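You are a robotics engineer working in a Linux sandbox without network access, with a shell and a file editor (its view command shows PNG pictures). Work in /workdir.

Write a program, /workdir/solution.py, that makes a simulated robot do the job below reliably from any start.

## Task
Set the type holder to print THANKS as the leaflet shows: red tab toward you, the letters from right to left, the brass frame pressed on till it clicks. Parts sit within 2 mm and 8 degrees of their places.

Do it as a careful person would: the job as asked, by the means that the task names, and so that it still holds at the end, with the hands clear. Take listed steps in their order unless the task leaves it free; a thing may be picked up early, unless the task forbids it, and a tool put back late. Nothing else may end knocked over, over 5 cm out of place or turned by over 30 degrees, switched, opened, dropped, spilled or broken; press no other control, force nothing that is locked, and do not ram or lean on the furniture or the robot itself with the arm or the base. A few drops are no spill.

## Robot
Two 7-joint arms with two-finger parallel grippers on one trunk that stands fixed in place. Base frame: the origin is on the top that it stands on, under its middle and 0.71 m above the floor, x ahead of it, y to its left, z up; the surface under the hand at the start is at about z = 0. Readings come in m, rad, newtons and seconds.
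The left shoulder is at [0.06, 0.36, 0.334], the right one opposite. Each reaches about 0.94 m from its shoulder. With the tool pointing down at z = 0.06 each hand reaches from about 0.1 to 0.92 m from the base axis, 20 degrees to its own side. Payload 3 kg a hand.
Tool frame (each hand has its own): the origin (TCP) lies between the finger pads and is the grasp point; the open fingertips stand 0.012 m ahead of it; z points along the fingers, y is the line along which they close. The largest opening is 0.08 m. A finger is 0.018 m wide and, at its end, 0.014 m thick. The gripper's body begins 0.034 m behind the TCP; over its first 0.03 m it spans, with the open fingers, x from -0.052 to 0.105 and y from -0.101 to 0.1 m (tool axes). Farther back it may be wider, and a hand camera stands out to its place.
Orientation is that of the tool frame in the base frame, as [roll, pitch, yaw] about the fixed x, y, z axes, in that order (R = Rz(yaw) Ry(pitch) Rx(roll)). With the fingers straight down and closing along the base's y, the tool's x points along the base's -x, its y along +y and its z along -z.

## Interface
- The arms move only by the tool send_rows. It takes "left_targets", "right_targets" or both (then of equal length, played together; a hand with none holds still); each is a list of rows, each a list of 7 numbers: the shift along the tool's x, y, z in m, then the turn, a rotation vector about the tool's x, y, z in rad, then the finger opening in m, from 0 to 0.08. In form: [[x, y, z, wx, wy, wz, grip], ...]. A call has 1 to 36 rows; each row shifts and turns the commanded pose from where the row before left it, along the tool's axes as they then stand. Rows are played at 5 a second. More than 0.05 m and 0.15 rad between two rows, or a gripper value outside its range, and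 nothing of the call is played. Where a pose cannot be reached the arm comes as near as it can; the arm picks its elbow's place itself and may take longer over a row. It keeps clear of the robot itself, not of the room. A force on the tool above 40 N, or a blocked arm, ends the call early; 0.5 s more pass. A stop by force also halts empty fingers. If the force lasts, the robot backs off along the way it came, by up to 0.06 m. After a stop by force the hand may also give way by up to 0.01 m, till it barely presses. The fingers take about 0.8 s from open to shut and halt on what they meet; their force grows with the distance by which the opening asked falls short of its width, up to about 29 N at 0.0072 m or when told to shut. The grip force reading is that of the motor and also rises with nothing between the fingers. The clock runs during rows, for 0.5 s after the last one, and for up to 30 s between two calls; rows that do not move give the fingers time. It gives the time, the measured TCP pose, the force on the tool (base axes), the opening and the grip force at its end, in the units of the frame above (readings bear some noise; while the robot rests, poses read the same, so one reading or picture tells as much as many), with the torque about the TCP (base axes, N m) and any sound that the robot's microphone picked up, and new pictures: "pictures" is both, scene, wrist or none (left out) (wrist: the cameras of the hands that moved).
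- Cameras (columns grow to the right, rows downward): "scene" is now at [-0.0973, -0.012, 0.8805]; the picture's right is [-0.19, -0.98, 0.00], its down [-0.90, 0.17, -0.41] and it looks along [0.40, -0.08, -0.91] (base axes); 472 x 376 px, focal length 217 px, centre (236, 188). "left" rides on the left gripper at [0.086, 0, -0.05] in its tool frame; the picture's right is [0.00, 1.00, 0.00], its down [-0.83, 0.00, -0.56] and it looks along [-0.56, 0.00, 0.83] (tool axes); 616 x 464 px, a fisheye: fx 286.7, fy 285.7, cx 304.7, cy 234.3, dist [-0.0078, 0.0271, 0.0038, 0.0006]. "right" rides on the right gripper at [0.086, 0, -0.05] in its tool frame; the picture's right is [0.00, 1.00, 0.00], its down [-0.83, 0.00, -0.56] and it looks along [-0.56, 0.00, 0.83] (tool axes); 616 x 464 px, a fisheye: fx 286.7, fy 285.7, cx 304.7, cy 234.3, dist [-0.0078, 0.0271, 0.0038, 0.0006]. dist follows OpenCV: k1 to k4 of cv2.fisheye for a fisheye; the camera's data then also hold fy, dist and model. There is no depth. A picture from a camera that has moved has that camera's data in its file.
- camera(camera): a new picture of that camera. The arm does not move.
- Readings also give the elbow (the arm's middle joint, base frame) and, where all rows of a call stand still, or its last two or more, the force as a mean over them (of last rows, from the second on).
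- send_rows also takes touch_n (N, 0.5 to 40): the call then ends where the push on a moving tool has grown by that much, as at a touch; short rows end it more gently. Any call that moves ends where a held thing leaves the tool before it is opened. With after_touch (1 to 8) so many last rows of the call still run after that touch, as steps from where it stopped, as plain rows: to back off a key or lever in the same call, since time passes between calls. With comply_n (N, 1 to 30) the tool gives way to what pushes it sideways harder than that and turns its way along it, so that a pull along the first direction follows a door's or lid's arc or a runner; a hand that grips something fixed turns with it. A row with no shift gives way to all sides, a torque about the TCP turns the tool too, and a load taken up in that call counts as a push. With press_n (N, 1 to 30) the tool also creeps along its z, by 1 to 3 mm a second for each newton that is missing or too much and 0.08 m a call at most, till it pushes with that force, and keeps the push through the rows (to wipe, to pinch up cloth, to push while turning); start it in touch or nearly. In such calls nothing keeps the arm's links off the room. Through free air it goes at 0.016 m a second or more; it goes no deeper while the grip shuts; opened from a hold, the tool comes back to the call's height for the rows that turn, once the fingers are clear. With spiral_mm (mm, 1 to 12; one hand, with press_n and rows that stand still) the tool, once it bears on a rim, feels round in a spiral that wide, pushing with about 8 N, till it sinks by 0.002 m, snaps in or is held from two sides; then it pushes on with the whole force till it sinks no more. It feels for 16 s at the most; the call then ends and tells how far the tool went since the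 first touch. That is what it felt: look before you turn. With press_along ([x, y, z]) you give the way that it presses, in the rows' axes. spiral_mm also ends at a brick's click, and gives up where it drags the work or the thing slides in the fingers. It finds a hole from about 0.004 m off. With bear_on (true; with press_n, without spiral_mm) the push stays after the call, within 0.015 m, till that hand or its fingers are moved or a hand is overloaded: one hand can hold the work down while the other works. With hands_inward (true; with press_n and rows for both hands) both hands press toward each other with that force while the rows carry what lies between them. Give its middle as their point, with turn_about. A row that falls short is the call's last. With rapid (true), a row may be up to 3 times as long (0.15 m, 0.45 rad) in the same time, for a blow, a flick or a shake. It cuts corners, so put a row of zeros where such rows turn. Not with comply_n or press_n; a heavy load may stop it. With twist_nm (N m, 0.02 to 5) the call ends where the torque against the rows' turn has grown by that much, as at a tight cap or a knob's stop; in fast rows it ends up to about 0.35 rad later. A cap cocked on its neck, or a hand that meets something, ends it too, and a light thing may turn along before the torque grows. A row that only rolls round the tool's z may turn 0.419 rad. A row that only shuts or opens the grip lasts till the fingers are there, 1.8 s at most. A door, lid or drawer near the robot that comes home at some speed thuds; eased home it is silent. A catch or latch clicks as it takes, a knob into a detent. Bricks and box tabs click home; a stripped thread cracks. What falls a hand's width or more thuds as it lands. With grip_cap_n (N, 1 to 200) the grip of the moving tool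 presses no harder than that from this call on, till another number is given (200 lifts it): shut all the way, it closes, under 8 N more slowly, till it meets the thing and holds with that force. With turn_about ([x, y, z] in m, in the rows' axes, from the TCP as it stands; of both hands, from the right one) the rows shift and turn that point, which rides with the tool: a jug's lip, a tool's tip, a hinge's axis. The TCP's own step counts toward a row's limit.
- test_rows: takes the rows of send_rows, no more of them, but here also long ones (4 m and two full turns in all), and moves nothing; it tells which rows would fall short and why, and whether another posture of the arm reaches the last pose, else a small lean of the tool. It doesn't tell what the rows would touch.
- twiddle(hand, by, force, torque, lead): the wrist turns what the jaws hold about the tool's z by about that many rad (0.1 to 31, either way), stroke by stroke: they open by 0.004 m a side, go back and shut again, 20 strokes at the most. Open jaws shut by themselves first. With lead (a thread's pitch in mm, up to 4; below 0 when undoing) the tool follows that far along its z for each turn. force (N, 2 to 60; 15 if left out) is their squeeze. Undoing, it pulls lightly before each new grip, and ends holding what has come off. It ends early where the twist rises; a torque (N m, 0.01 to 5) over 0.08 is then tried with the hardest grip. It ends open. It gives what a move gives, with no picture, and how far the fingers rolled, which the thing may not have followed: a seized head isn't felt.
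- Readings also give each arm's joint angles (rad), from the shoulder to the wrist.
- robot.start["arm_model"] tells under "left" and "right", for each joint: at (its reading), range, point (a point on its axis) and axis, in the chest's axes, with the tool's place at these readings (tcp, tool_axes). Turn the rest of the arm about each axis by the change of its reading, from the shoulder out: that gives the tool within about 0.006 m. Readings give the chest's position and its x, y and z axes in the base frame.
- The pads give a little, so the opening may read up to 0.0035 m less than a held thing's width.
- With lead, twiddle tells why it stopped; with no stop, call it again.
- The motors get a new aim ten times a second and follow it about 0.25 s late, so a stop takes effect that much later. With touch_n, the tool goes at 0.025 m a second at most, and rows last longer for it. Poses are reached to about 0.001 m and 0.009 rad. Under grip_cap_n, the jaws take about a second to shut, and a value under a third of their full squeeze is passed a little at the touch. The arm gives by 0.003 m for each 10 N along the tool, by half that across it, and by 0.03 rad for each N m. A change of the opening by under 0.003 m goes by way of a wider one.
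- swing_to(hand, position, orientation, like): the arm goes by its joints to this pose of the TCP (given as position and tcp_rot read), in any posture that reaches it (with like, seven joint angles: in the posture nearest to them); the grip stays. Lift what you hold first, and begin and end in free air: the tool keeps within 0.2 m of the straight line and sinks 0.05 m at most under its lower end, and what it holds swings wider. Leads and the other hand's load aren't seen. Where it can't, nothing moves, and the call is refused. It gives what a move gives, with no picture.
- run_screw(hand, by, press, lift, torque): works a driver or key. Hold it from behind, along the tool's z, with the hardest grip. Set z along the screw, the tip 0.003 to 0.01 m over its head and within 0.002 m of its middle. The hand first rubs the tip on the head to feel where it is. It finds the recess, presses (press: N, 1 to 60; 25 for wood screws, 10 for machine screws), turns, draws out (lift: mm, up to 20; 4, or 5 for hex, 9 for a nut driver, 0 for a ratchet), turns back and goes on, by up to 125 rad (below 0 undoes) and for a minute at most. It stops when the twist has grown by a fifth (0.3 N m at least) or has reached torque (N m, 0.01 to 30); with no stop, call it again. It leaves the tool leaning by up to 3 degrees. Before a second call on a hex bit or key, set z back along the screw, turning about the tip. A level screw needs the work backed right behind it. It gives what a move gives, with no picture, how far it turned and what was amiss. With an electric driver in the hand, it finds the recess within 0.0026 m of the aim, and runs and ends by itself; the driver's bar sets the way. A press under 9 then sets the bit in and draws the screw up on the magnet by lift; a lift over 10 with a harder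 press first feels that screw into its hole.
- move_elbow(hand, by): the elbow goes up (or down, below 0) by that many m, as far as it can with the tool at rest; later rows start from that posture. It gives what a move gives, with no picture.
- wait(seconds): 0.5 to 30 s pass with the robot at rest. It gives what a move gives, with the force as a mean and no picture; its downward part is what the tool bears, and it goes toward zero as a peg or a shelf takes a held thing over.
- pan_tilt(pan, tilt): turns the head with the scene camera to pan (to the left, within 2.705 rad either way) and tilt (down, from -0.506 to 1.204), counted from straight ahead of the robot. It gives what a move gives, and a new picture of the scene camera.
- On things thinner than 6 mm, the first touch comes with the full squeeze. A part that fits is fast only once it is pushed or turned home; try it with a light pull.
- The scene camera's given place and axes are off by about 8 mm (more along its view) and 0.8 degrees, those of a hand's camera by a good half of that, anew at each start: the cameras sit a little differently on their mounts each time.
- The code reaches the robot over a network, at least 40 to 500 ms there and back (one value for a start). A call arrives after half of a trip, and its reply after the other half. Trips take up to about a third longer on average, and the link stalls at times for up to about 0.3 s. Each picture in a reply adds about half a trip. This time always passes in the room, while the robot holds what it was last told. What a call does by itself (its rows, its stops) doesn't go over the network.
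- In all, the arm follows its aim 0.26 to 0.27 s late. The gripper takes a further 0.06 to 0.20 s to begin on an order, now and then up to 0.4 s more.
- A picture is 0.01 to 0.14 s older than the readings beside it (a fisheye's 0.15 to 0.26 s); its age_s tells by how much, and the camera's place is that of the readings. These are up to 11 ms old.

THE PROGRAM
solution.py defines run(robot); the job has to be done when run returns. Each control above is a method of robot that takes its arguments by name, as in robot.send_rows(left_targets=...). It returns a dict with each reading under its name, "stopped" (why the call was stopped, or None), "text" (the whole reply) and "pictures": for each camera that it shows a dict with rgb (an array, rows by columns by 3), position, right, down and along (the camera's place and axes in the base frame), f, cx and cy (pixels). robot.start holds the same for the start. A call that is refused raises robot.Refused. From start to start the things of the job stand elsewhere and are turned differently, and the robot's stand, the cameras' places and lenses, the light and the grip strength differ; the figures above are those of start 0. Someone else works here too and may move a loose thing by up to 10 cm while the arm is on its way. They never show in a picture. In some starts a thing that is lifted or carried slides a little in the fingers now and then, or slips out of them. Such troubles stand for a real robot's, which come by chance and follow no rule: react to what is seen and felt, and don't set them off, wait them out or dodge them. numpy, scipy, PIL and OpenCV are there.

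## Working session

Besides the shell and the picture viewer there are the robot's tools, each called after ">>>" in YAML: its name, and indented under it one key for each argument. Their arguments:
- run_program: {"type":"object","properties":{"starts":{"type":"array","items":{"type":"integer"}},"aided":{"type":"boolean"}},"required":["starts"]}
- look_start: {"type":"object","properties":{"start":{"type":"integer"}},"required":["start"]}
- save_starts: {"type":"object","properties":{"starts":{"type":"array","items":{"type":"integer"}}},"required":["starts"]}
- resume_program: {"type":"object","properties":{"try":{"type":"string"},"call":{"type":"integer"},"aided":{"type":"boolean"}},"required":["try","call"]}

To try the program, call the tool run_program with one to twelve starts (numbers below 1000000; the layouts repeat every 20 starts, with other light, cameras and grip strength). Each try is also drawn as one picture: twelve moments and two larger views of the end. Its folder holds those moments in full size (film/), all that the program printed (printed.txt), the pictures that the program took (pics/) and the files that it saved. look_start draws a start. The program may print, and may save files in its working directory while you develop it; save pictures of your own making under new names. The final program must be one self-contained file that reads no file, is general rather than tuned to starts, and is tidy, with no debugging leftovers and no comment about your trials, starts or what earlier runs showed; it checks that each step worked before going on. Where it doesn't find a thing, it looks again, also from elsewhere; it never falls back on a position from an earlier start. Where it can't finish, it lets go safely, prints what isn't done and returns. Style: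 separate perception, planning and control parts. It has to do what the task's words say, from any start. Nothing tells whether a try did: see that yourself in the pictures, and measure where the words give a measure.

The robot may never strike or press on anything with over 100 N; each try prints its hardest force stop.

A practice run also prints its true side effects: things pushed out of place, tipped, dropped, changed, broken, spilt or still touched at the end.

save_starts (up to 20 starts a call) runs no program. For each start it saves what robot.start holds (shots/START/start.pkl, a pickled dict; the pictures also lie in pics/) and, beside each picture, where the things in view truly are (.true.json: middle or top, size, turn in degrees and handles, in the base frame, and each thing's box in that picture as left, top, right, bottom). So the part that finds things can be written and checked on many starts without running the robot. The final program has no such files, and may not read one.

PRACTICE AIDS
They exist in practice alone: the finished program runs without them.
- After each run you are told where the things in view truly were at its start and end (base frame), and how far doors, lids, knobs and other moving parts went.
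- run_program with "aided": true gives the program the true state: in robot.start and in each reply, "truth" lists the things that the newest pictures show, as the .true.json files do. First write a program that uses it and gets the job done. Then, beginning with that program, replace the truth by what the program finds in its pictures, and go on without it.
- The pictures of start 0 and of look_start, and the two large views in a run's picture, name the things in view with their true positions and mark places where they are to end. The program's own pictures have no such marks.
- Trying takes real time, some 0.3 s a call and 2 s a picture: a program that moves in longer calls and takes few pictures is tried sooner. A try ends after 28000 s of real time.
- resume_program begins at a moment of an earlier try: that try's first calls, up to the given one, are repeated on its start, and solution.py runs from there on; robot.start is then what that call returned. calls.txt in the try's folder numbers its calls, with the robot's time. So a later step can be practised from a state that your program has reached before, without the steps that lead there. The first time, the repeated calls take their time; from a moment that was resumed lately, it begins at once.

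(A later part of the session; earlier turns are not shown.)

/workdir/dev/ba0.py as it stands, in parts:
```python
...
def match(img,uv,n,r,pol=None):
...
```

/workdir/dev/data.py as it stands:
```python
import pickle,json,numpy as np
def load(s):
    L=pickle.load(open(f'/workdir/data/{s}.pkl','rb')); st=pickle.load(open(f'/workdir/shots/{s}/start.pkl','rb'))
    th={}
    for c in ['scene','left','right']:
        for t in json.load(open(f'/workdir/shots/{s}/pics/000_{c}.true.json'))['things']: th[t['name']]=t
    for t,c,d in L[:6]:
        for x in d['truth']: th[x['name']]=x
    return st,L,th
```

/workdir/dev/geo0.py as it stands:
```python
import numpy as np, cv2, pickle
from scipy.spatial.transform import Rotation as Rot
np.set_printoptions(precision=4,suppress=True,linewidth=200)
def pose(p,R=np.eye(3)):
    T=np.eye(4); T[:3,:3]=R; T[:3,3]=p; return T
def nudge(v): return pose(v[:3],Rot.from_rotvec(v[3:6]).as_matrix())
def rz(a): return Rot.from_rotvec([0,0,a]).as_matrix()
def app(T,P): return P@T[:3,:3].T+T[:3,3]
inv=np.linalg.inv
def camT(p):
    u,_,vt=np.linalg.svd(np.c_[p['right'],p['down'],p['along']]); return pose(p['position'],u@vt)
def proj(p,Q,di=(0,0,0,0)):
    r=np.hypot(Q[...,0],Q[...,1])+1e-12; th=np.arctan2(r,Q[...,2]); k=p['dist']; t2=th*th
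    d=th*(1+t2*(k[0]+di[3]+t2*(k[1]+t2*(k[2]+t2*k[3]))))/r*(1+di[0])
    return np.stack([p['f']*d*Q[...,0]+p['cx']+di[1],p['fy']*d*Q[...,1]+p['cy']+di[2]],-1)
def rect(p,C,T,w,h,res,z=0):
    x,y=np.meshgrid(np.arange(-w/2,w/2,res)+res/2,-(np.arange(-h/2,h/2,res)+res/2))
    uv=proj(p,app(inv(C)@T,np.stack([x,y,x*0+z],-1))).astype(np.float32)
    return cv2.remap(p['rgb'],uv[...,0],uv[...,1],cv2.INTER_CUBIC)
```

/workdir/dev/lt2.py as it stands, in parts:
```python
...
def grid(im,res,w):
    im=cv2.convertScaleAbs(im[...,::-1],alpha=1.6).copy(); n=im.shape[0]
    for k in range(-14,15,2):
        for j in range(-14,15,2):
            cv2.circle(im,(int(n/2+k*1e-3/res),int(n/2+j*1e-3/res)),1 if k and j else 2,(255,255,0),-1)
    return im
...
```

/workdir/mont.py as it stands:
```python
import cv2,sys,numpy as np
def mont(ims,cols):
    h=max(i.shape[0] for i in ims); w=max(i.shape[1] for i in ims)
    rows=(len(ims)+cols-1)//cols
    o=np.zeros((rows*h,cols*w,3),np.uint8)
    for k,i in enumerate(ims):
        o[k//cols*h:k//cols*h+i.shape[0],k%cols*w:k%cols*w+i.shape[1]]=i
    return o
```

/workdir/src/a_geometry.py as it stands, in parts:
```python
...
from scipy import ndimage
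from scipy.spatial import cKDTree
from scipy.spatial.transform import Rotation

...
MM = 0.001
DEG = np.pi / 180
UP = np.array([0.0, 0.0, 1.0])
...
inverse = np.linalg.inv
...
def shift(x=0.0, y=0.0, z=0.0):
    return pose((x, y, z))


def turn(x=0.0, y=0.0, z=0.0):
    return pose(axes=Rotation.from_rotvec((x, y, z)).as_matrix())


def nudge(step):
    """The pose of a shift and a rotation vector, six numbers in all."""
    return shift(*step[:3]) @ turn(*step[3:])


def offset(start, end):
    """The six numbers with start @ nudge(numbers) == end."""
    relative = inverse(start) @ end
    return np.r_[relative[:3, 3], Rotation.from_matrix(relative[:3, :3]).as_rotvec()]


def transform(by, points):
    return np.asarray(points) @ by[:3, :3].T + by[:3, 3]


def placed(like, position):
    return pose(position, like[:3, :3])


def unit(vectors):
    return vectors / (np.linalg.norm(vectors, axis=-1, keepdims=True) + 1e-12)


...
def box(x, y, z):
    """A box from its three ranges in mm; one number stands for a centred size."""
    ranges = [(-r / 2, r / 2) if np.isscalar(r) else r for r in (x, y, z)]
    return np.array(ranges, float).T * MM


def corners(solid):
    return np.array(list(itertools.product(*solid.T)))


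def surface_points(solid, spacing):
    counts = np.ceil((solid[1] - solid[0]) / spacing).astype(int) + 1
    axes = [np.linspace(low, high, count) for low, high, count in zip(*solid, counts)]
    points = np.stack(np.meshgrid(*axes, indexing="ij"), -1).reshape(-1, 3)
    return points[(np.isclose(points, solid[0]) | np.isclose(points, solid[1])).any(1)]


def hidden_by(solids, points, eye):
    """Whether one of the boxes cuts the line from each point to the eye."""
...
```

View /workdir/v/a.png

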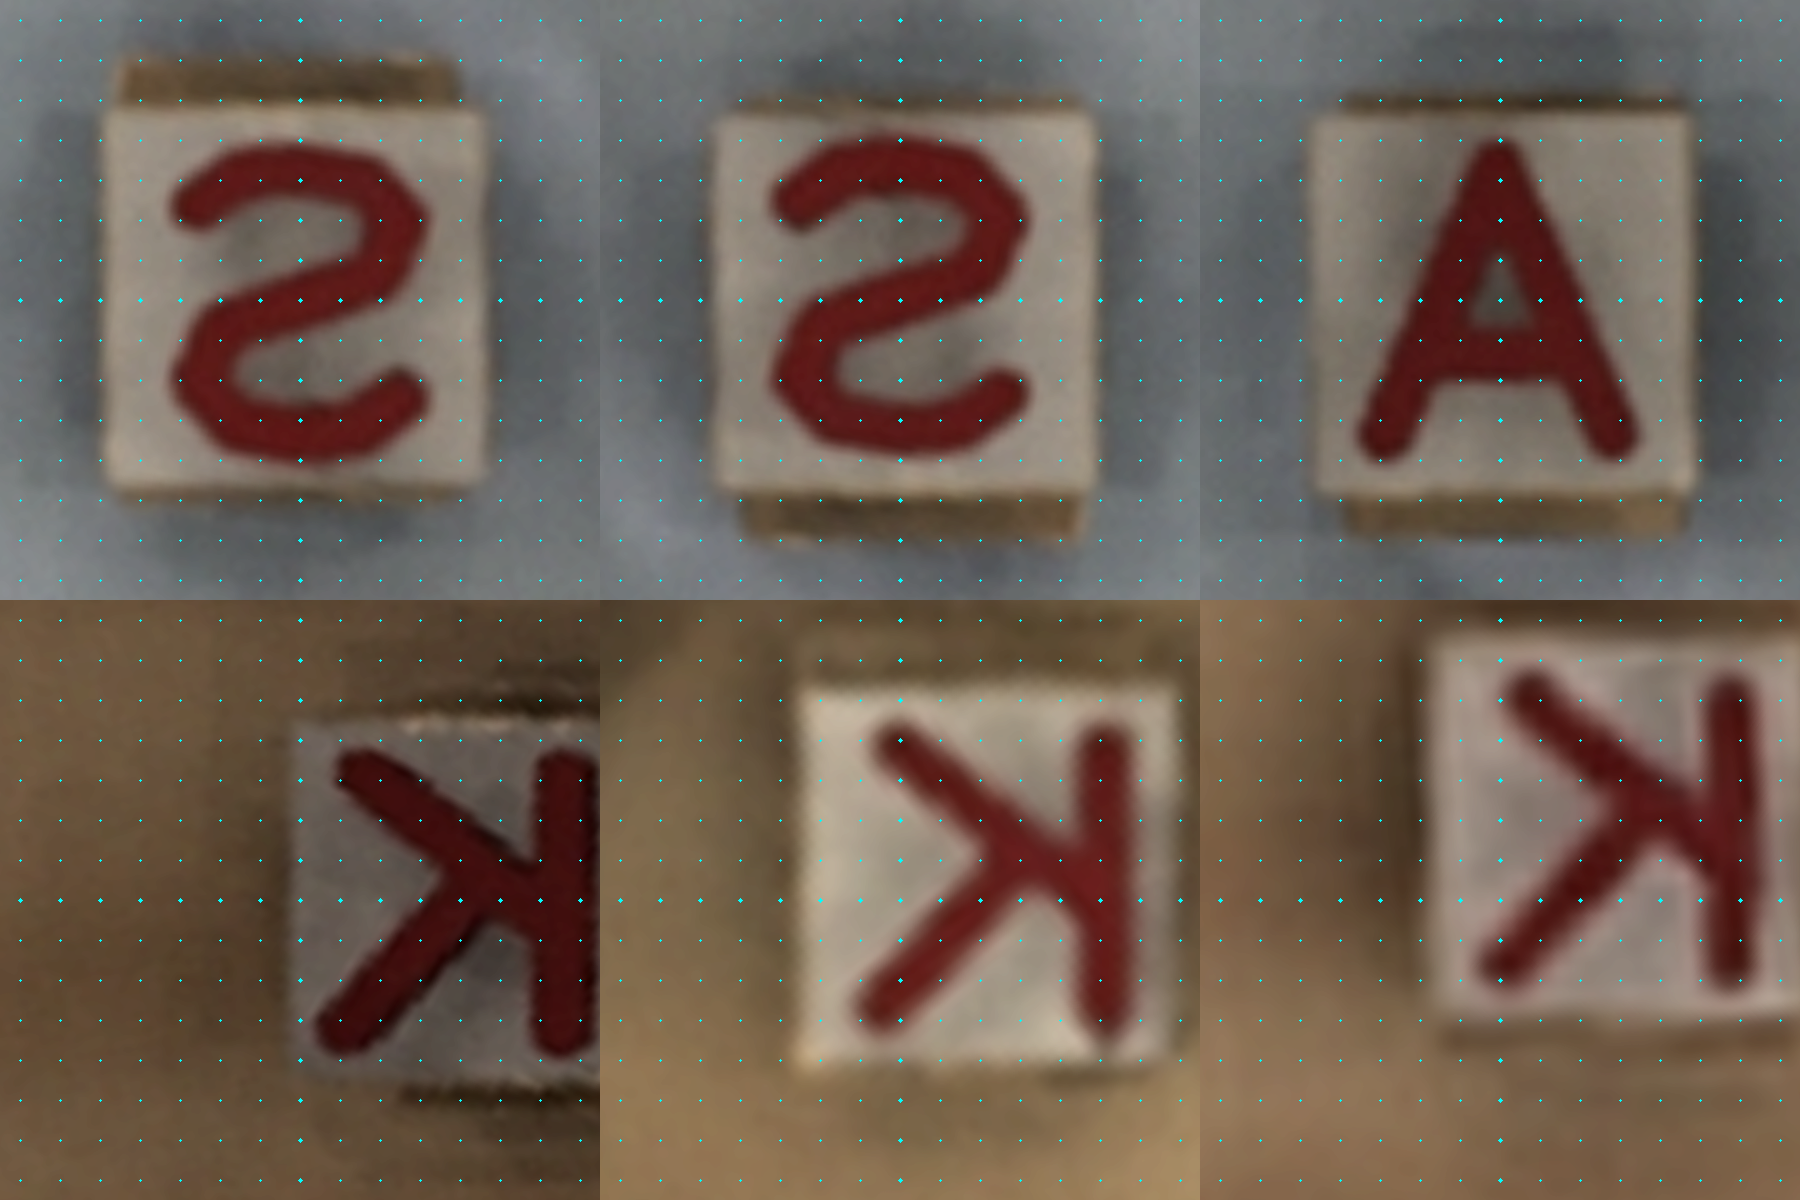

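```bash
cd /workdir && cat > dev/col.py <<'E'
import sys; sys.path[:0]=['.','dev']
from geo0 import *; from data import load
def lc(c): c=np.log(c+4.); return np.array([c[...,0]-c[...,1],c[...,1]-c[...,2],c[...,1]]).T
for s in range(20):
    st,L,th=load(s); t,c,d=L[2]; p=d['pictures'][c]; C=camT(p); im=p['rgb'].astype(float)
    def at(n,P):
        t=th[n]; T=pose(t['centre'],rz(np.radians(t['yaw']))); uv=proj(p,app(inv(C)@T,np.array(P)*1e-3)).round().astype(int)
        return np.median(lc(im[uv[:,1].clip(0,463),uv[:,0].clip(0,615)]),0)
    body=np.median(lc(im[435:460,230:390].reshape(-1,3)),0); tab=np.median(lc(im[20:300,60:560].reshape(-1,3)),0)
    A=lc(im[20:380:2,60:560:2].reshape(-1,3)); A=A[A[:,2]>np.percentile(A[:,2],20)]; m=np.median(A,0)
    for r in (.3,.15,.08): m=np.median(A[np.hypot(*(A-m)[:,:2].T)<r],0)
    xs=np.arange(-70,71,5)
    f=lambda v:' '.join(f'{x:5.2f}' for x in v)
    print(s,'body',f(body),'| table-body',f(m-body),'| hold',f(at('type holder',[(x,y,11) for x in xs for y in(-14,24)])-m),'| brass',f(at('brass frame',[(x,y,7) for x in xs for y in(-19,19)])-m),'| wood',f(at('type holder',[(x,y,-11) for x in xs/2 for y in(50,60)])-m), th.get('stamp work board',{}).get('size'))
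E
python dev/col.py; grep -h "holder" runs/007_start0/printed.txt | head -3
```

```text
0 body  0.07  0.10  4.41 | table-body -0.10 -0.12  0.45 | hold -0.00 -0.05 -0.69 | brass  0.23  0.86  0.12 | wood  0.21  0.29 -0.37 [0.26, 0.29, 0.012]
1 body  0.05  0.10  4.70 | table-body -0.06 -0.07  0.21 | hold -0.02 -0.05 -0.64 | brass  0.23  0.85  0.12 | wood  0.20  0.28 -0.39 [0.26, 0.29, 0.012]
2 body  0.05  0.02  5.00 | table-body -0.03 -0.01 -0.11 | hold -0.01 -0.05 -0.56 | brass  0.23  0.85  0.11 | wood  0.20  0.27 -0.28 [0.26, 0.29, 0.012]
3 body  0.03 -0.03  4.75 | table-body -0.03 -0.00 -0.04 | hold  0.00 -0.01 -1.01 | brass  0.27  0.89 -0.13 | wood  0.23  0.32 -0.48 [0.26, 0.29, 0.012]
4 body -0.02  0.01  4.81 | table-body -0.05 -0.05  0.11 | hold -0.00 -0.04 -0.63 | brass  0.25  0.87  0.04 | wood  0.21  0.29 -0.27 [0.26, 0.29, 0.012]
5 body -0.02  0.04  4.87 | table-body -0.03 -0.02 -0.12 | hold -0.01 -0.05 -0.76 | brass  0.24  0.87  0.11 | wood  0.21  0.29 -0.36 [0.26, 0.29, 0.012]
6 body  0.01  0.03  4.85 | table-body -0.03 -0.01 -0.16 | hold -0.01 -0.05 -0.60 | brass  0.24  0.86  0.16 | wood  0.21  0.28 -0.32 [0.26, 0.29, 0.012]
7 body  0.01  0.00  4.74 | table-body -0.05 -0.06  0.08 | hold  0.00 -0.04 -0.57 | brass  0.24  0.87  0.11 | wood  0.21  0.28 -0.20 [0.26, 0.29, 0.012]
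8 body  0.06  0.04  4.95 | table-body -0.03 -0.01 -0.12 | hold  0.01 -0.04 -0.62 | brass  0.23  0.87  0.14 | wood  0.21  0.29 -0.30 [0.26, 0.29, 0.012]
9 body  0.07  0.09  4.91 | table-body -0.05 -0.06  0.18 | hold  0.01 -0.05 -0.62 | brass  0.23  0.83 -0.06 | wood  0.21  0.29 -0.32 [0.26, 0.29, 0.012]
10 body  0.17  0.22  4.14 | table-body -0.14 -0.16  0.55 | hold  0.01 -0.03 -0.77 | brass  0.24  0.79 -0.15 | wood  0.21  0.30 -0.30 [0.26, 0.29, 0.012]
11 body -0.01 -0.02  4.90 | table-body -0.02 -0.01  0.08 | hold -0.00 -0.04 -0.63 | brass  0.24  0.86  0.09 | wood  0.22  0.31 -0.24 [0.26, 0.29, 0.012]
12 body  0.02  0.08  4.52 | table-body -0.06 -0.07  0.17 | hold -0.01 -0.05 -0.88 | brass  0.24  0.86  0.15 | wood  0.20  0.29 -0.43 [0.26, 0.29, 0.012]
13 body  0.08  0.08  4.57 | table-body -0.04 -0.06  0.12 | hold  0.01 -0.04 -0.80 | brass  0.22  0.69  0.06 | wood  0.21  0.28 -0.27 [0.26, 0.29, 0.012]
14 body  0.02  0.02  4.70 | table-body -0.04 -0.02  0.08 | hold -0.01 -0.06 -0.57 | brass  0.24  0.86  0.07 | wood  0.21  0.27 -0.18 [0.26, 0.29, 0.012]
15 body  0.02  0.07  4.78 | table-body -0.05 -0.05  0.08 | hold -0.01 -0.05 -0.72 | brass  0.25  0.86  0.01 | wood  0.20  0.25 -0.54 [0.26, 0.29, 0.012]
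16 body  0.01  0.03  4.66 | table-body -0.02  0.00 -0.03 | hold  0.01 -0.03 -0.68 | brass  0.23  0.81  0.06 | wood  0.22  0.31 -0.36 [0.26, 0.29, 0.012]
17 body  0.02  0.03  4.67 | table-body -0.05 -0.06  0.16 | hold -0.01 -0.05 -0.57 | brass  0.28  0.95 -0.43 | wood  0.21  0.28 -0.23 [0.26, 0.29, 0.012]
18 body  0.01  0.02  4.57 | table-body -0.04 -0.05  0.15 | hold -0.01 -0.06 -0.58 | brass  0.25  0.87  0.07 | wood  0.21  0.28 -0.21 [0.26, 0.29, 0.012]
19 body  0.02  0.07  4.80 | table-body -0.03 -0.02 -0.07 | hold -0.01 -0.05 -0.59 | brass  0.23  0.88  0.13 | wood  0.21  0.29 -0.24 [0.26, 0.29, 0.012]
   holder {'name': 'type holder', 'centre': [0.231, -0.053, 0.023], 'size': [0.16, 0.058, 0.022], 'yaw': -86.0, 'tilt': 0, 'foot_top_z': [0.012, 0.034]} {'name': 'letter t block', 'centre': [0.24, -0.111, 0.036], 'size': [0.02, 0.026, 0.028], 'yaw': 95.0, 'tilt': 0, 'foot_top_z': [0.022, 0.05]}
   holder {'name': 'type holder', 'centre': [0.235, -0.017, 0.023], 'size': [0.16, 0.058, 0.022], 'yaw': -84.0, 'tilt': 0, 'foot_top_z': [0.012, 0.034]} {'name': 'letter h block', 'centre': [0.238, -0.084, 0.064], 'size': [0.02, 0.026, 0.028], 'yaw': -87.0, 'tilt': 0, 'foot_top_z': [0.05, 0.078]}
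   holder {'name': 'type holder', 'centre': [0.235, -0.017, 0.023], 'size': [0.16, 0.058, 0.022], 'yaw': -84.0, 'tilt': 0, 'foot_top_z': [0.012, 0.034]} {'name': 'letter a block', 'centre': [0.234, -0.065, 0.064], 'size': [0.02, 0.026, 0.028], 'yaw': -85.0, 'tilt': 3, 'foot_top_z': [0.049, 0.078]}
```

```bash
cd /workdir && cat > src/b_models.py <<'E'
# =============================================================================
# Models of the things
# =============================================================================
WORD = "THANKS"
HALF_TURN_LETTERS = "HNS"
STROKE_WIDTH = 2.7 * MM
# Centre lines of the mirrored letters as seen from above, as x, y, x, y ... in mm.
STROKES = {
    "T": [(-5.7, 6.8, 5.7, 6.8), (0, 6.8, 0, -6.8)],
    "H": [(-5.7, 6.8, -5.7, -6.8), (5.7, 6.8, 5.7, -6.8), (-5.7, 0, 5.7, 0)],
    "A": [(-5.7, -6.8, 0, 6.8, 5.7, -6.8), (-3.9, -2.7, 3.9, -2.7)],
    "N": [(-5.7, 6.8, -5.7, -6.8, 5.7, 6.8, 5.7, -6.8)],
    "K": [(5.7, 6.8, 5.7, -6.8), (5.7, -1.6, -4.8, 6.8), (1.8, 1.2, -5.7, -6.8)],
    "S": [(-5.1, 4.9, -2.9, 6.4, -0.4, 6.8, 3.3, 6.1, 5.2, 4.1, 4.0, 1.4,
           -4.0, -1.4, -5.2, -4.1, -3.3, -6.1, 0.4, -6.8, 2.9, -6.4, 5.1, -4.9)],
    "E": [(-5.7, 6.8, 5.7, 6.8, 5.7, -6.8, -5.7, -6.8), (5.7, 0, -3.4, 0)],
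    "L": [(5.7, 6.8, 5.7, -6.8, -5.7, -6.8)],
}
LETTER_LEVEL = 15 * MM
POCKET_PITCH = 23.4
POCKET_DEPTH = 12 * MM
BOARD_HEIGHT = 12 * MM


@dataclass
class Edges:
    """Points on a thing's edges, with the way each edge runs and faces."""

    points: np.ndarray
    along: np.ndarray
    outward: np.ndarray

    def __getitem__(self, chosen):
        return Edges(self.points[chosen], self.along[chosen], self.outward[chosen])

    def __add__(self, other):
        return Edges(*(np.vstack(pair) for pair in zip(vars(self).values(), vars(other).values())))


def edges_of(solids, spacing):
    """The edges of the union of boxes, leaving out joints within a flat face."""
    found = []
    for solid, axis in itertools.product(solids, range(3)):
        along, first, second = np.roll(np.eye(3), -axis, axis=0)
        length = solid[1, axis] - solid[0, axis]
        count = int(round(length / spacing))
        quadrants = np.array([a * first + b * second for a in (-1, 1) for b in (-1, 1)])
        for corner in corners(solid)[corners(solid)[:, axis] == solid[0, axis]]:
            for index in range(count):
                point = corner + along * length * (index + 0.5) / count
                filled = gap_to(solids, point + 1e-5 * quadrants) == 0
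                if filled.sum() in (1, 3):
                    found.append([point, along, unit(-quadrants[filled].sum(0))])
    return Edges(*np.array(found).swapaxes(0, 1))


def stroke_segments(letter):
    lines = [np.reshape(line, (-1, 2)) * MM for line in STROKES[letter]]
    return np.vstack([np.stack([line[:-1], line[1:]], 1) for line in lines])


def gap_to_strokes(letter, points):
    starts, ends = stroke_segments(letter).swapaxes(0, 1)
    spans, relative = ends - starts, points[..., None, :2] - starts
    share = np.clip((relative * spans).sum(-1) / (spans ** 2).sum(-1), 0, 1)
    return np.linalg.norm(relative - share[..., None] * spans, axis=-1).min(-1) - STROKE_WIDTH / 2


def letter_edges(letter):
    found = []
    for start, end in stroke_segments(letter):
        along = np.r_[unit(end - start), 0]
        shares = np.linspace(0, 1, 1 + int(round(np.linalg.norm(end - start) / (1.5 * MM))))
        for share, side in itertools.product(shares, (-1, 1)):
            outward = side * np.cross(UP, along)
            middle = np.r_[start + share * (end - start), LETTER_LEVEL]
            found.append([middle + outward * STROKE_WIDTH / 2, along, outward])
    edges = Edges(*np.array(found).swapaxes(0, 1))
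    return edges[gap_to_strokes(letter, edges.points + MM * edges.outward) > 0.9 * MM]


@dataclass
class Shape:
    """A kind of thing: its boxes, and the edges by which it is seen."""

    name: str
    solids: np.ndarray
    edges: Edges = None

    def __post_init__(self):
        self.solids = np.array(self.solids)
        self.corners = np.vstack([corners(solid) for solid in self.solids])
        self.skin = np.vstack([surface_points(solid, 2 * MM) for solid in self.solids])
        if self.edges is None:
            self.edges = edges_of(self.solids, 4 * MM)


def make_block():
    """Foot, neck and letter; the origin is the middle of the foot's top."""
    wood = np.array([box(20, 26, (-12, 0)), box(20, 20, (0, 13))])
    plate = edges_of(np.array([box(19, 19, (13, 14))]), 3 * MM)
    return Shape("block", [*wood, box(13, 15, (13, 16))],
                 edges_of(wood, 3 * MM) + plate[plate.points[:, 2] > 13.9 * MM])


def make_holder():
    """The origin is the middle of the top; x runs toward the first letter."""
    body = np.array([box(160, 48, (-22, 0))])
    edges = edges_of(body, 5 * MM)
    for index in range(len(WORD)):
        hollow = box(20.6, 26.6, (-12, 0)) + pocket(index)[:3, 3]
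        rim = edges_of(hollow[None], 4 * MM)
        edges += Edges(rim.points, rim.along, -rim.outward)
    return Shape("holder", [*body, box(30, (-34, -24), (-22, -16))],
                 edges[edges.points[:, 2] == 0])


def make_frame():
    """The origin is the middle of the top."""
    body = np.array([box(166, 54, (-15, 0))])
    window = edges_of(np.array([box(138, 21, (-3, 0))]), 4 * MM)
    window = window[window.points[:, 2] == 0]
    return Shape("frame", body,
                 edges_of(body, 5 * MM) + Edges(window.points, window.along, -window.outward))


def make_board():
    body = np.array([box(260, 290, (-12, 0))])
    return Shape("board", body, edges_of(body, 8 * MM))


def pocket(index):
    """The pose of a seated block in the holder's frame."""
    return shift(x=((len(WORD) - 1) / 2 - index) * POCKET_PITCH * MM)


BLOCK, HOLDER, FRAME, BOARD = make_block(), make_holder(), make_frame(), make_board()
LETTER_EDGES = {letter: letter_edges(letter) for letter in STROKES}
FRAME_SEAT = shift(z=3 * MM)


@dataclass(eq=False)
class Thing:
    shape: Shape
    pose: np.ndarray
    letter: str = None

    @property
    def position(self):
        return self.pose[:3, 3]

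    @property
    def bottom(self):
        return transform(self.pose, self.shape.corners)[:, 2].min()

    def at(self, new_pose):
        return Thing(self.shape, new_pose, self.letter)

    def gap_to(self, points):
        return gap_to(self.shape.solids, transform(inverse(self.pose), points))

    def hides(self, points, eye):
        inward = inverse(self.pose)
        shrunk = self.shape.solids + np.array([[0.1 * MM], [-0.1 * MM]])
        return hidden_by(shrunk, transform(inward, points), transform(inward, eye))


def finger_solids(gap):
    half = gap / MM / 2
    one = np.array([box(18, (half, half + 14), (-5, 12)),
                    box(19, (half + 3, half + 21), (-12, -5)),
                    box(21, (half + 9, half + 27), (-34, -12))])
    return np.vstack([one, np.sort(one * (1, -1, 1), axis=1)])


HAND_SOLIDS = np.array([box(42, 202, (-44, -34)), box(64, 202, (-100, -44)),
                        box((-52, -30), 44, (-75, -42)), box((30, 97), 50, (-70, -40)),
                        box((97, 107), 50, (-70, -48))])
WRIST_SOLIDS = np.array([box(110, 110, (-150, -100)), box(190, 190, (-300, -150))])


E
cat > src/c_views.py <<'E'
# =============================================================================
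# Perception: pictures
# =============================================================================
def ramp(values, zero, one):
    return np.clip((values - zero) / (one - zero), 0, 1)


def sample(image, pixels, how=cv2.INTER_LINEAR):
    pixels = np.asarray(pixels, np.float32)
    flat = pixels.reshape(len(pixels), -1, 2)
    return cv2.remap(image, flat, None, how).reshape(pixels.shape[:-1] + image.shape[2:])


def camera_pose(picture):
    left, _, right = np.linalg.svd(np.c_[picture["right"], picture["down"], picture["along"]])
    return pose(picture["position"], left @ right)


RED, WOOD, BRASS, DARK = range(4)


def colour_cues(rgb):
    """How red, wooden, brassy and dark grey each pixel is against the table's grey."""
    logs = np.log(cv2.GaussianBlur(rgb.astype(np.float32), (0, 0), 0.6) + 4)
    tones = np.dstack([logs[..., 0] - logs[..., 1], logs[..., 1] - logs[..., 2], logs[..., 1]])
    bright = tones[::4, ::4].reshape(-1, 3)
    bright = bright[bright[:, 2] > np.percentile(bright[:, 2], 35)]
    grey = np.array([0.0, 0.02, 0.0])
    for radius in (0.2, 0.14, 0.08):
        near = np.hypot(*(bright - grey)[:, :2].T) < radius
        grey = np.median(bright[near], 0) if near.any() else grey
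    red, yellow, light = np.moveaxis(tones - grey.astype(np.float32), 2, 0)
    brass = ramp(yellow, 0.45, 0.62) * ramp(red, 0.55, 0.42)
    return np.dstack([
        ramp(red - 0.7 * np.maximum(yellow, 0), 0.1, 0.7),
        ramp(red, 0.04, 0.15) * ramp(yellow, 0.08, 0.22) * ramp(red, 0.55, 0.4) * (1 - brass),
        brass,
        ramp(light, -0.2, -0.5) * ramp(np.hypot(red, yellow), 0.25, 0.12)])


class Lens:
    """A hand's fisheye camera; mount is its pose in the tool's frame."""

    def __init__(self, picture, tool):
        self.focal = np.array([picture["f"], picture["fy"]])
        self.centre = np.array([picture["cx"], picture["cy"]])
        self.distortion = np.array(picture["dist"], float)
        self.size = picture["rgb"].shape[1::-1]
        self.given_mount = self.mount = inverse(tool) @ camera_pose(picture)
        self.calibrated = False

    def project(self, points):
        radius = np.hypot(points[..., 0], points[..., 1]) + 1e-12
        angle = np.arctan2(radius, points[..., 2])
        bent = angle * np.polyval([*self.distortion[::-1], 1], angle ** 2)
        return points[..., :2] * (bent / radius)[..., None] * self.focal + self.centre

    def derivative(self, points):
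        """How each point's pixel moves with the point: n x 3 x 2."""
        step = 0.01 * MM
        moved = self.project(points[:, None] + step * np.eye(3))
        return (moved - self.project(points)[:, None]) / step

    def open_part(self, gap):
        """The pixels that show the room and not the gripper or the lens's rim."""
        coarse = 4
        columns, rows = (np.arange(0, length, coarse) + (coarse - 1) / 2 for length in self.size)
        bent = (np.dstack(np.meshgrid(columns, rows)) - self.centre) / self.focal
        angles = np.linspace(0, np.pi / 2, 90)
        table = angles * np.polyval([*self.distortion[::-1], 1], angles ** 2)
        angle = np.interp(np.linalg.norm(bent, axis=2), table, angles)
        rays = np.dstack([unit(bent) * np.sin(angle)[..., None], np.cos(angle)]).reshape(-1, 3)
        padding = (0.5 if self.calibrated else 4) * MM * np.array([[-1], [1]])
        solids = np.vstack([finger_solids(gap), HAND_SOLIDS[:2]]) + padding
        hidden = hidden_by(solids, transform(self.mount, rays), self.mount[:3, 3])
        shown = ~hidden.reshape(angle.shape) & (angle < 61 * DEG)
        shown = cv2.resize(shown.astype(np.float32), self.size, interpolation=cv2.INTER_NEAREST)
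        return cv2.erode(shown, np.ones((7, 7)), borderValue=0)


class View:
    """A picture from a hand's camera, with the tool's pose as it was taken."""

    def __init__(self, lens, rgb, tool, gap):
        self.lens, self.tool, self.gap = lens, tool, gap
        self.rgb = rgb.astype(np.float32)
        self.cues = colour_cues(rgb)
        self.update()

    def update(self):
        """To be called when the lens's mount has been corrected."""
        self.shown = self.lens.open_part(self.gap)

    @property
    def camera(self):
        return self.tool @ self.lens.mount

    @property
    def eye(self):
        return self.camera[:3, 3]

    def project(self, points):
        return self.lens.project(transform(inverse(self.camera), points))

    def sees(self, points, others=()):
        seen = sample(self.shown, self.project(points)) > 0.5
        for other in others:
            seen &= ~other.hides(points, self.eye)
        return seen

    def pixels_of(self, grid, height):
        """The pixel of each cell of a level grid."""
        return grid.refine(self.project(grid.knots(height)))


class Grid:
    """Square cells on a level plane; rows run along x and columns along y."""

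    KNOT = 7

    def __init__(self, middle, half_size, cell):
        self.cell = cell
        self.shape = tuple(2 * np.round(np.broadcast_to(half_size, 2) / cell).astype(int) + 1)
        self.origin = np.array(middle[:2]) - (np.array(self.shape) - 1) / 2 * cell

    def index(self, points):
        return np.round((points[..., :2] - self.origin) / self.cell).astype(int)

    def place(self, index, height=0.0):
        level = self.origin + np.asarray(index) * self.cell
        return np.concatenate([level, np.zeros_like(level[..., :1]) + height], -1)

    def holds(self, index):
        return ((index >= 0) & (index < self.shape)).all(-1)

    def knots(self, height):
        counts = np.array(self.shape) // self.KNOT + 2
        return self.place(np.moveaxis(np.indices(counts), 0, -1) * self.KNOT, height)

    def refine(self, at_knots):
        """Values at the knots, interpolated for every cell."""
        fine = cv2.resize(at_knots.astype(np.float32), None, fx=self.KNOT, fy=self.KNOT)
        skip = self.KNOT // 2
        return np.ascontiguousarray(fine[skip:skip + self.shape[0], skip:skip + self.shape[1]])


def mean_cues(views, grid, height):
    """The colour cues on a level plane, as a mean over the views that show it."""
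    total, count = 0, 0
    for view in views:
        pixels = view.pixels_of(grid, height)
        shown = sample(view.shown, pixels)[..., None]
        total, count = total + shown * sample(view.cues, pixels), count + shown
    return total / np.maximum(count, 1)


E
cat > src/d_fitting.py <<'E'
# =============================================================================
# Perception: fitting a model's edges to pictures
# =============================================================================
EDGE_CONTRAST = 0.035
PIXEL_NOISE = 1.5


def spread(level, height, tilt, yaw):
    """How far off a pose may be, in mm and degrees along the base's axes."""
    return np.r_[np.array([level, level, height]) * MM, np.array([tilt, tilt, yaw]) * DEG]


LOOSE, RESTING = spread(10, 10, 20, 20), spread(10, 0.1, 0.05, 10)


def moved(thing_pose, step):
    """The pose shifted along and turned about the base's axes, about its own origin."""
    return placed(turn(*step[3:]) @ thing_pose, thing_pose[:3, 3] + step[:3])


def visible_edges(thing, view, others=()):
    """The edges that the view shows, in the thing's own frame."""
    edges = thing.shape.edges
    edges = edges[~thing.hides(transform(thing.pose, edges.points), view.eye)]
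    eye = transform(inverse(thing.pose), view.eye)
    if thing.shape is BLOCK and thing.letter and unit(eye - LETTER_LEVEL * UP)[2] > 0.45:
        # The outline of a raised letter is its foot on the near side, its top on the far.
        raised = LETTER_EDGES[thing.letter]
        lift = -MM * np.tanh(8 * raised.outward @ unit(eye))
        edges += Edges(raised.points + lift[:, None] * UP, raised.along, raised.outward)
    return edges[view.sees(transform(thing.pose, edges.points), others)]


def edge_offsets(view, pixels, normals, reach, darker):
    """How far along its normal the picture's edge lies from each pixel, and its contrast."""
    steps = np.arange(-reach - 1, reach + 1.01, 0.5)
    line = pixels[:, None] + steps[:, None] * normals[:, None]
    aside = 1.2 * (normals[:, ::-1] * (1, -1))[:, None]
    profile = sum(sample(view.rgb, line + k * aside, cv2.INTER_CUBIC) for k in (-1, 0, 1)) / 3
    change = profile[:, 2:] - profile[:, :-2]
    strength = np.linalg.norm(change, axis=2) * ~(darker[:, None] & (change.sum(2) > 0))
    steps, rows = steps[1:-1], np.arange(len(pixels))
    peaks = (strength[:, 1:-1] >= strength[:, :-2]) & (strength[:, 1:-1] >= strength[:, 2:])
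    favoured = strength[:, 1:-1] * peaks * np.exp(-(steps[1:-1] / reach) ** 2)
    best = favoured.argmax(1) + 1
    before, peak, after = (strength[rows, best + k] for k in (-1, 0, 1))
    fraction = 0.5 * (before - after) / np.minimum(before - 2 * peak + after, -1e-6)
    brightness = np.linalg.norm(profile[rows, best + 1], axis=1) + 40
    return steps[best] + 0.5 * np.clip(fraction, -0.5, 0.5), peak * favoured.any(1) / brightness


class Matches:
    """Where a view shows the edges of a thing, searched near where they should be."""

    def __init__(self, thing, view, reach, others=()):
        edges = visible_edges(thing, view, others)
        seen_from = inverse(view.camera) @ thing.pose
        points = transform(seen_from, edges.points)
        rates = view.lens.derivative(points)
        along, outward = (np.einsum("ni,nij->nj", way @ seen_from[:3, :3].T, rates)
                          for way in (edges.along, edges.outward))
        self.view, self.points = view, edges.points
        self.normals = unit(along[:, ::-1] * (1, -1))
        self.offsets = self.contrast = np.zeros(len(points))
        pixels = view.lens.project(points)
        darker = np.zeros(len(points), bool)
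        if thing.shape is HOLDER:
            outward = np.einsum("ni,nij->nj", edges.outward * (1, 1, 0) @ seen_from[:3, :3].T, rates)
            self.normals *= np.sign((self.normals * outward).sum(1))[:, None]
            darker = (np.abs(edges.points[:, :2]) < (75 * MM, 20 * MM)).all(1)
        if len(points):
            self.offsets, self.contrast = edge_offsets(view, pixels, self.normals, reach, darker)
        self.targets = pixels + self.offsets[:, None] * self.normals

    def equations(self, thing_pose, tolerance):
        """Weighted misses in pixels, and their rates with the thing's and the camera's pose."""
        camera = self.view.camera
        world = transform(thing_pose, self.points)
        local = transform(inverse(camera), world)
        misses = ((self.targets - self.view.lens.project(local)) * self.normals).sum(1)
        rate = np.einsum("nij,nj->ni", self.view.lens.derivative(local), self.normals)
        world_rate = rate @ camera[:3, :3].T
        rates = np.c_[world_rate, np.cross(world - thing_pose[:3, 3], world_rate),
                      -rate, -np.cross(local, rate)]
        trust = ramp(self.contrast, 0.5 * EDGE_CONTRAST, 3 * EDGE_CONTRAST)
        weights = np.sqrt(trust / (1 + (misses / tolerance) ** 2)) / PIXEL_NOISE
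        return misses * weights, rates * weights[:, None]


def solve(thing_pose, matches, tolerance, anchor, prior, lens=None):
    """The pose that best meets the matches; with a lens, its mount is corrected too."""
    for _ in range(3):
        misses, rates = zip(*(match.equations(thing_pose, tolerance) for match in matches))
        misses, rates = np.concatenate(misses), np.vstack(rates)
        back = np.r_[anchor[:3, 3] - thing_pose[:3, 3],
                     Rotation.from_matrix(anchor[:3, :3] @ thing_pose[:3, :3].T).as_rotvec()]
        holds = prior if prior.ndim == 2 else np.diag(1 / prior)
        if lens:
            back = np.r_[back, offset(lens.mount, lens.given_mount)]
            holds = block_diag(holds, np.diag(1 / spread(5, 6, 0.7, 0.7)))
        step = np.linalg.lstsq(np.vstack([rates[:, :len(back)], holds]),
                               np.r_[misses, holds @ back], rcond=None)[0]
        thing_pose = moved(thing_pose, step[:6])
        if lens:
            lens.mount = lens.mount @ nudge(step[6:])
    return thing_pose


def fit(thing, views, prior=LOOSE, others=(), reaches=(4, 3, 2, 2), anchor=None):
    """The thing, moved till its edges lie on those in the pictures."""
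    anchor = thing.pose if anchor is None else anchor
    for reach in reaches:
        matches = [Matches(thing, view, reach, others) for view in views]
        thing = thing.at(solve(thing.pose, matches, reach / 4, anchor, prior))
    return thing


def agreement(thing, views, others=()):
    """The share of the thing's edges that the pictures show where they should be."""
    matches = [Matches(thing, view, 2, others) for view in views]
    hits = np.concatenate([ramp(match.contrast, 0.5 * EDGE_CONTRAST, 1.5 * EDGE_CONTRAST)
                           * ramp(np.abs(match.offsets), 1.5, 0.6) for match in matches])
    return hits.sum() / max(len(hits), 40)


E
python - <<'E'
import re
s=open('/workdir/src/a_geometry.py').read()
s=s.replace("from scipy.spatial import cKDTree\n","from scipy.linalg import block_diag\n")
open('/workdir/src/a_geometry.py','w').write(s)
E
cat > build.sh <<'E'
#!/bin/bash
cd /workdir && cat src/*.py > lib.py
E
chmod +x build.sh && ./build.sh && cat > dev/dv.py <<'E'
import sys; sys.path[:0]=['/workdir','/workdir/dev']
from lib import *
import lib, pickle, time
from data import load
from mont import mont
np.set_printoptions(precision=3,suppress=True,linewidth=200)
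def toolof(d,h): return pose(d[h+'_position'],Rotation.from_euler('xyz',d[h+'_tcp_rot']).as_matrix())
def views_of(L):
    t,h,d=L[0]; lens=Lens(d['pictures'][h],toolof(d,h))
    V=[View(lens,d['pictures'][h]['rgb'],toolof(d,h),d[h+'_finger_gap']) for t,h,d in L]
    for v,l in zip(V,L): v.tag=l[0]
    return lens,V
def crop(view,things,centre=None,half=60,k=4,others=()):
    c=view.project(np.array(centre if centre is not None else things[0].position)); 
    M=np.array([[k,0,k*(half-c[0])],[0,k,k*(half-c[1])]])
    im=cv2.convertScaleAbs(cv2.warpAffine(view.rgb[...,::-1],M,(2*half*k,2*half*k),flags=cv2.INTER_CUBIC),alpha=1.4)
    for t in things:
        e=visible_edges(t,view,others)
        for u in view.project(transform(t.pose,e.points)): cv2.circle(im,tuple((M@np.r_[u,1]*16).astype(int)),16,(255,255,0),-1,cv2.LINE_AA,4)
    return im
def save(ims,cols,name='a'): cv2.imwrite(f'/workdir/v/{name}.png',mont(ims,cols))
E
python -c "
import sys; sys.path[:0]=['dev']
from dv import *
t0=time.time(); st,L,th=load(16); lens,V=views_of(L); print(time.time()-t0, len(BLOCK.edges.points),len(HOLDER.edges.points),len(FRAME.edges.points))
ims=[]
for cal,v in ((0,V[2]),(1,V[-1])):
    lens.calibrated=cal; v.update()
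    ims.append((v.rgb[...,::-1]*(0.8+0.6*v.shown[...,None])).clip(0,255).astype('u1'))
    ims.append((v.cues[...,[BRASS,WOOD,RED]]*255).astype('u1')); ims.append((v.cues[...,[DARK]*3]*255).astype('u1'))
save(ims,3)
"
```

```text
0.8907620906829834 148 228 266
```

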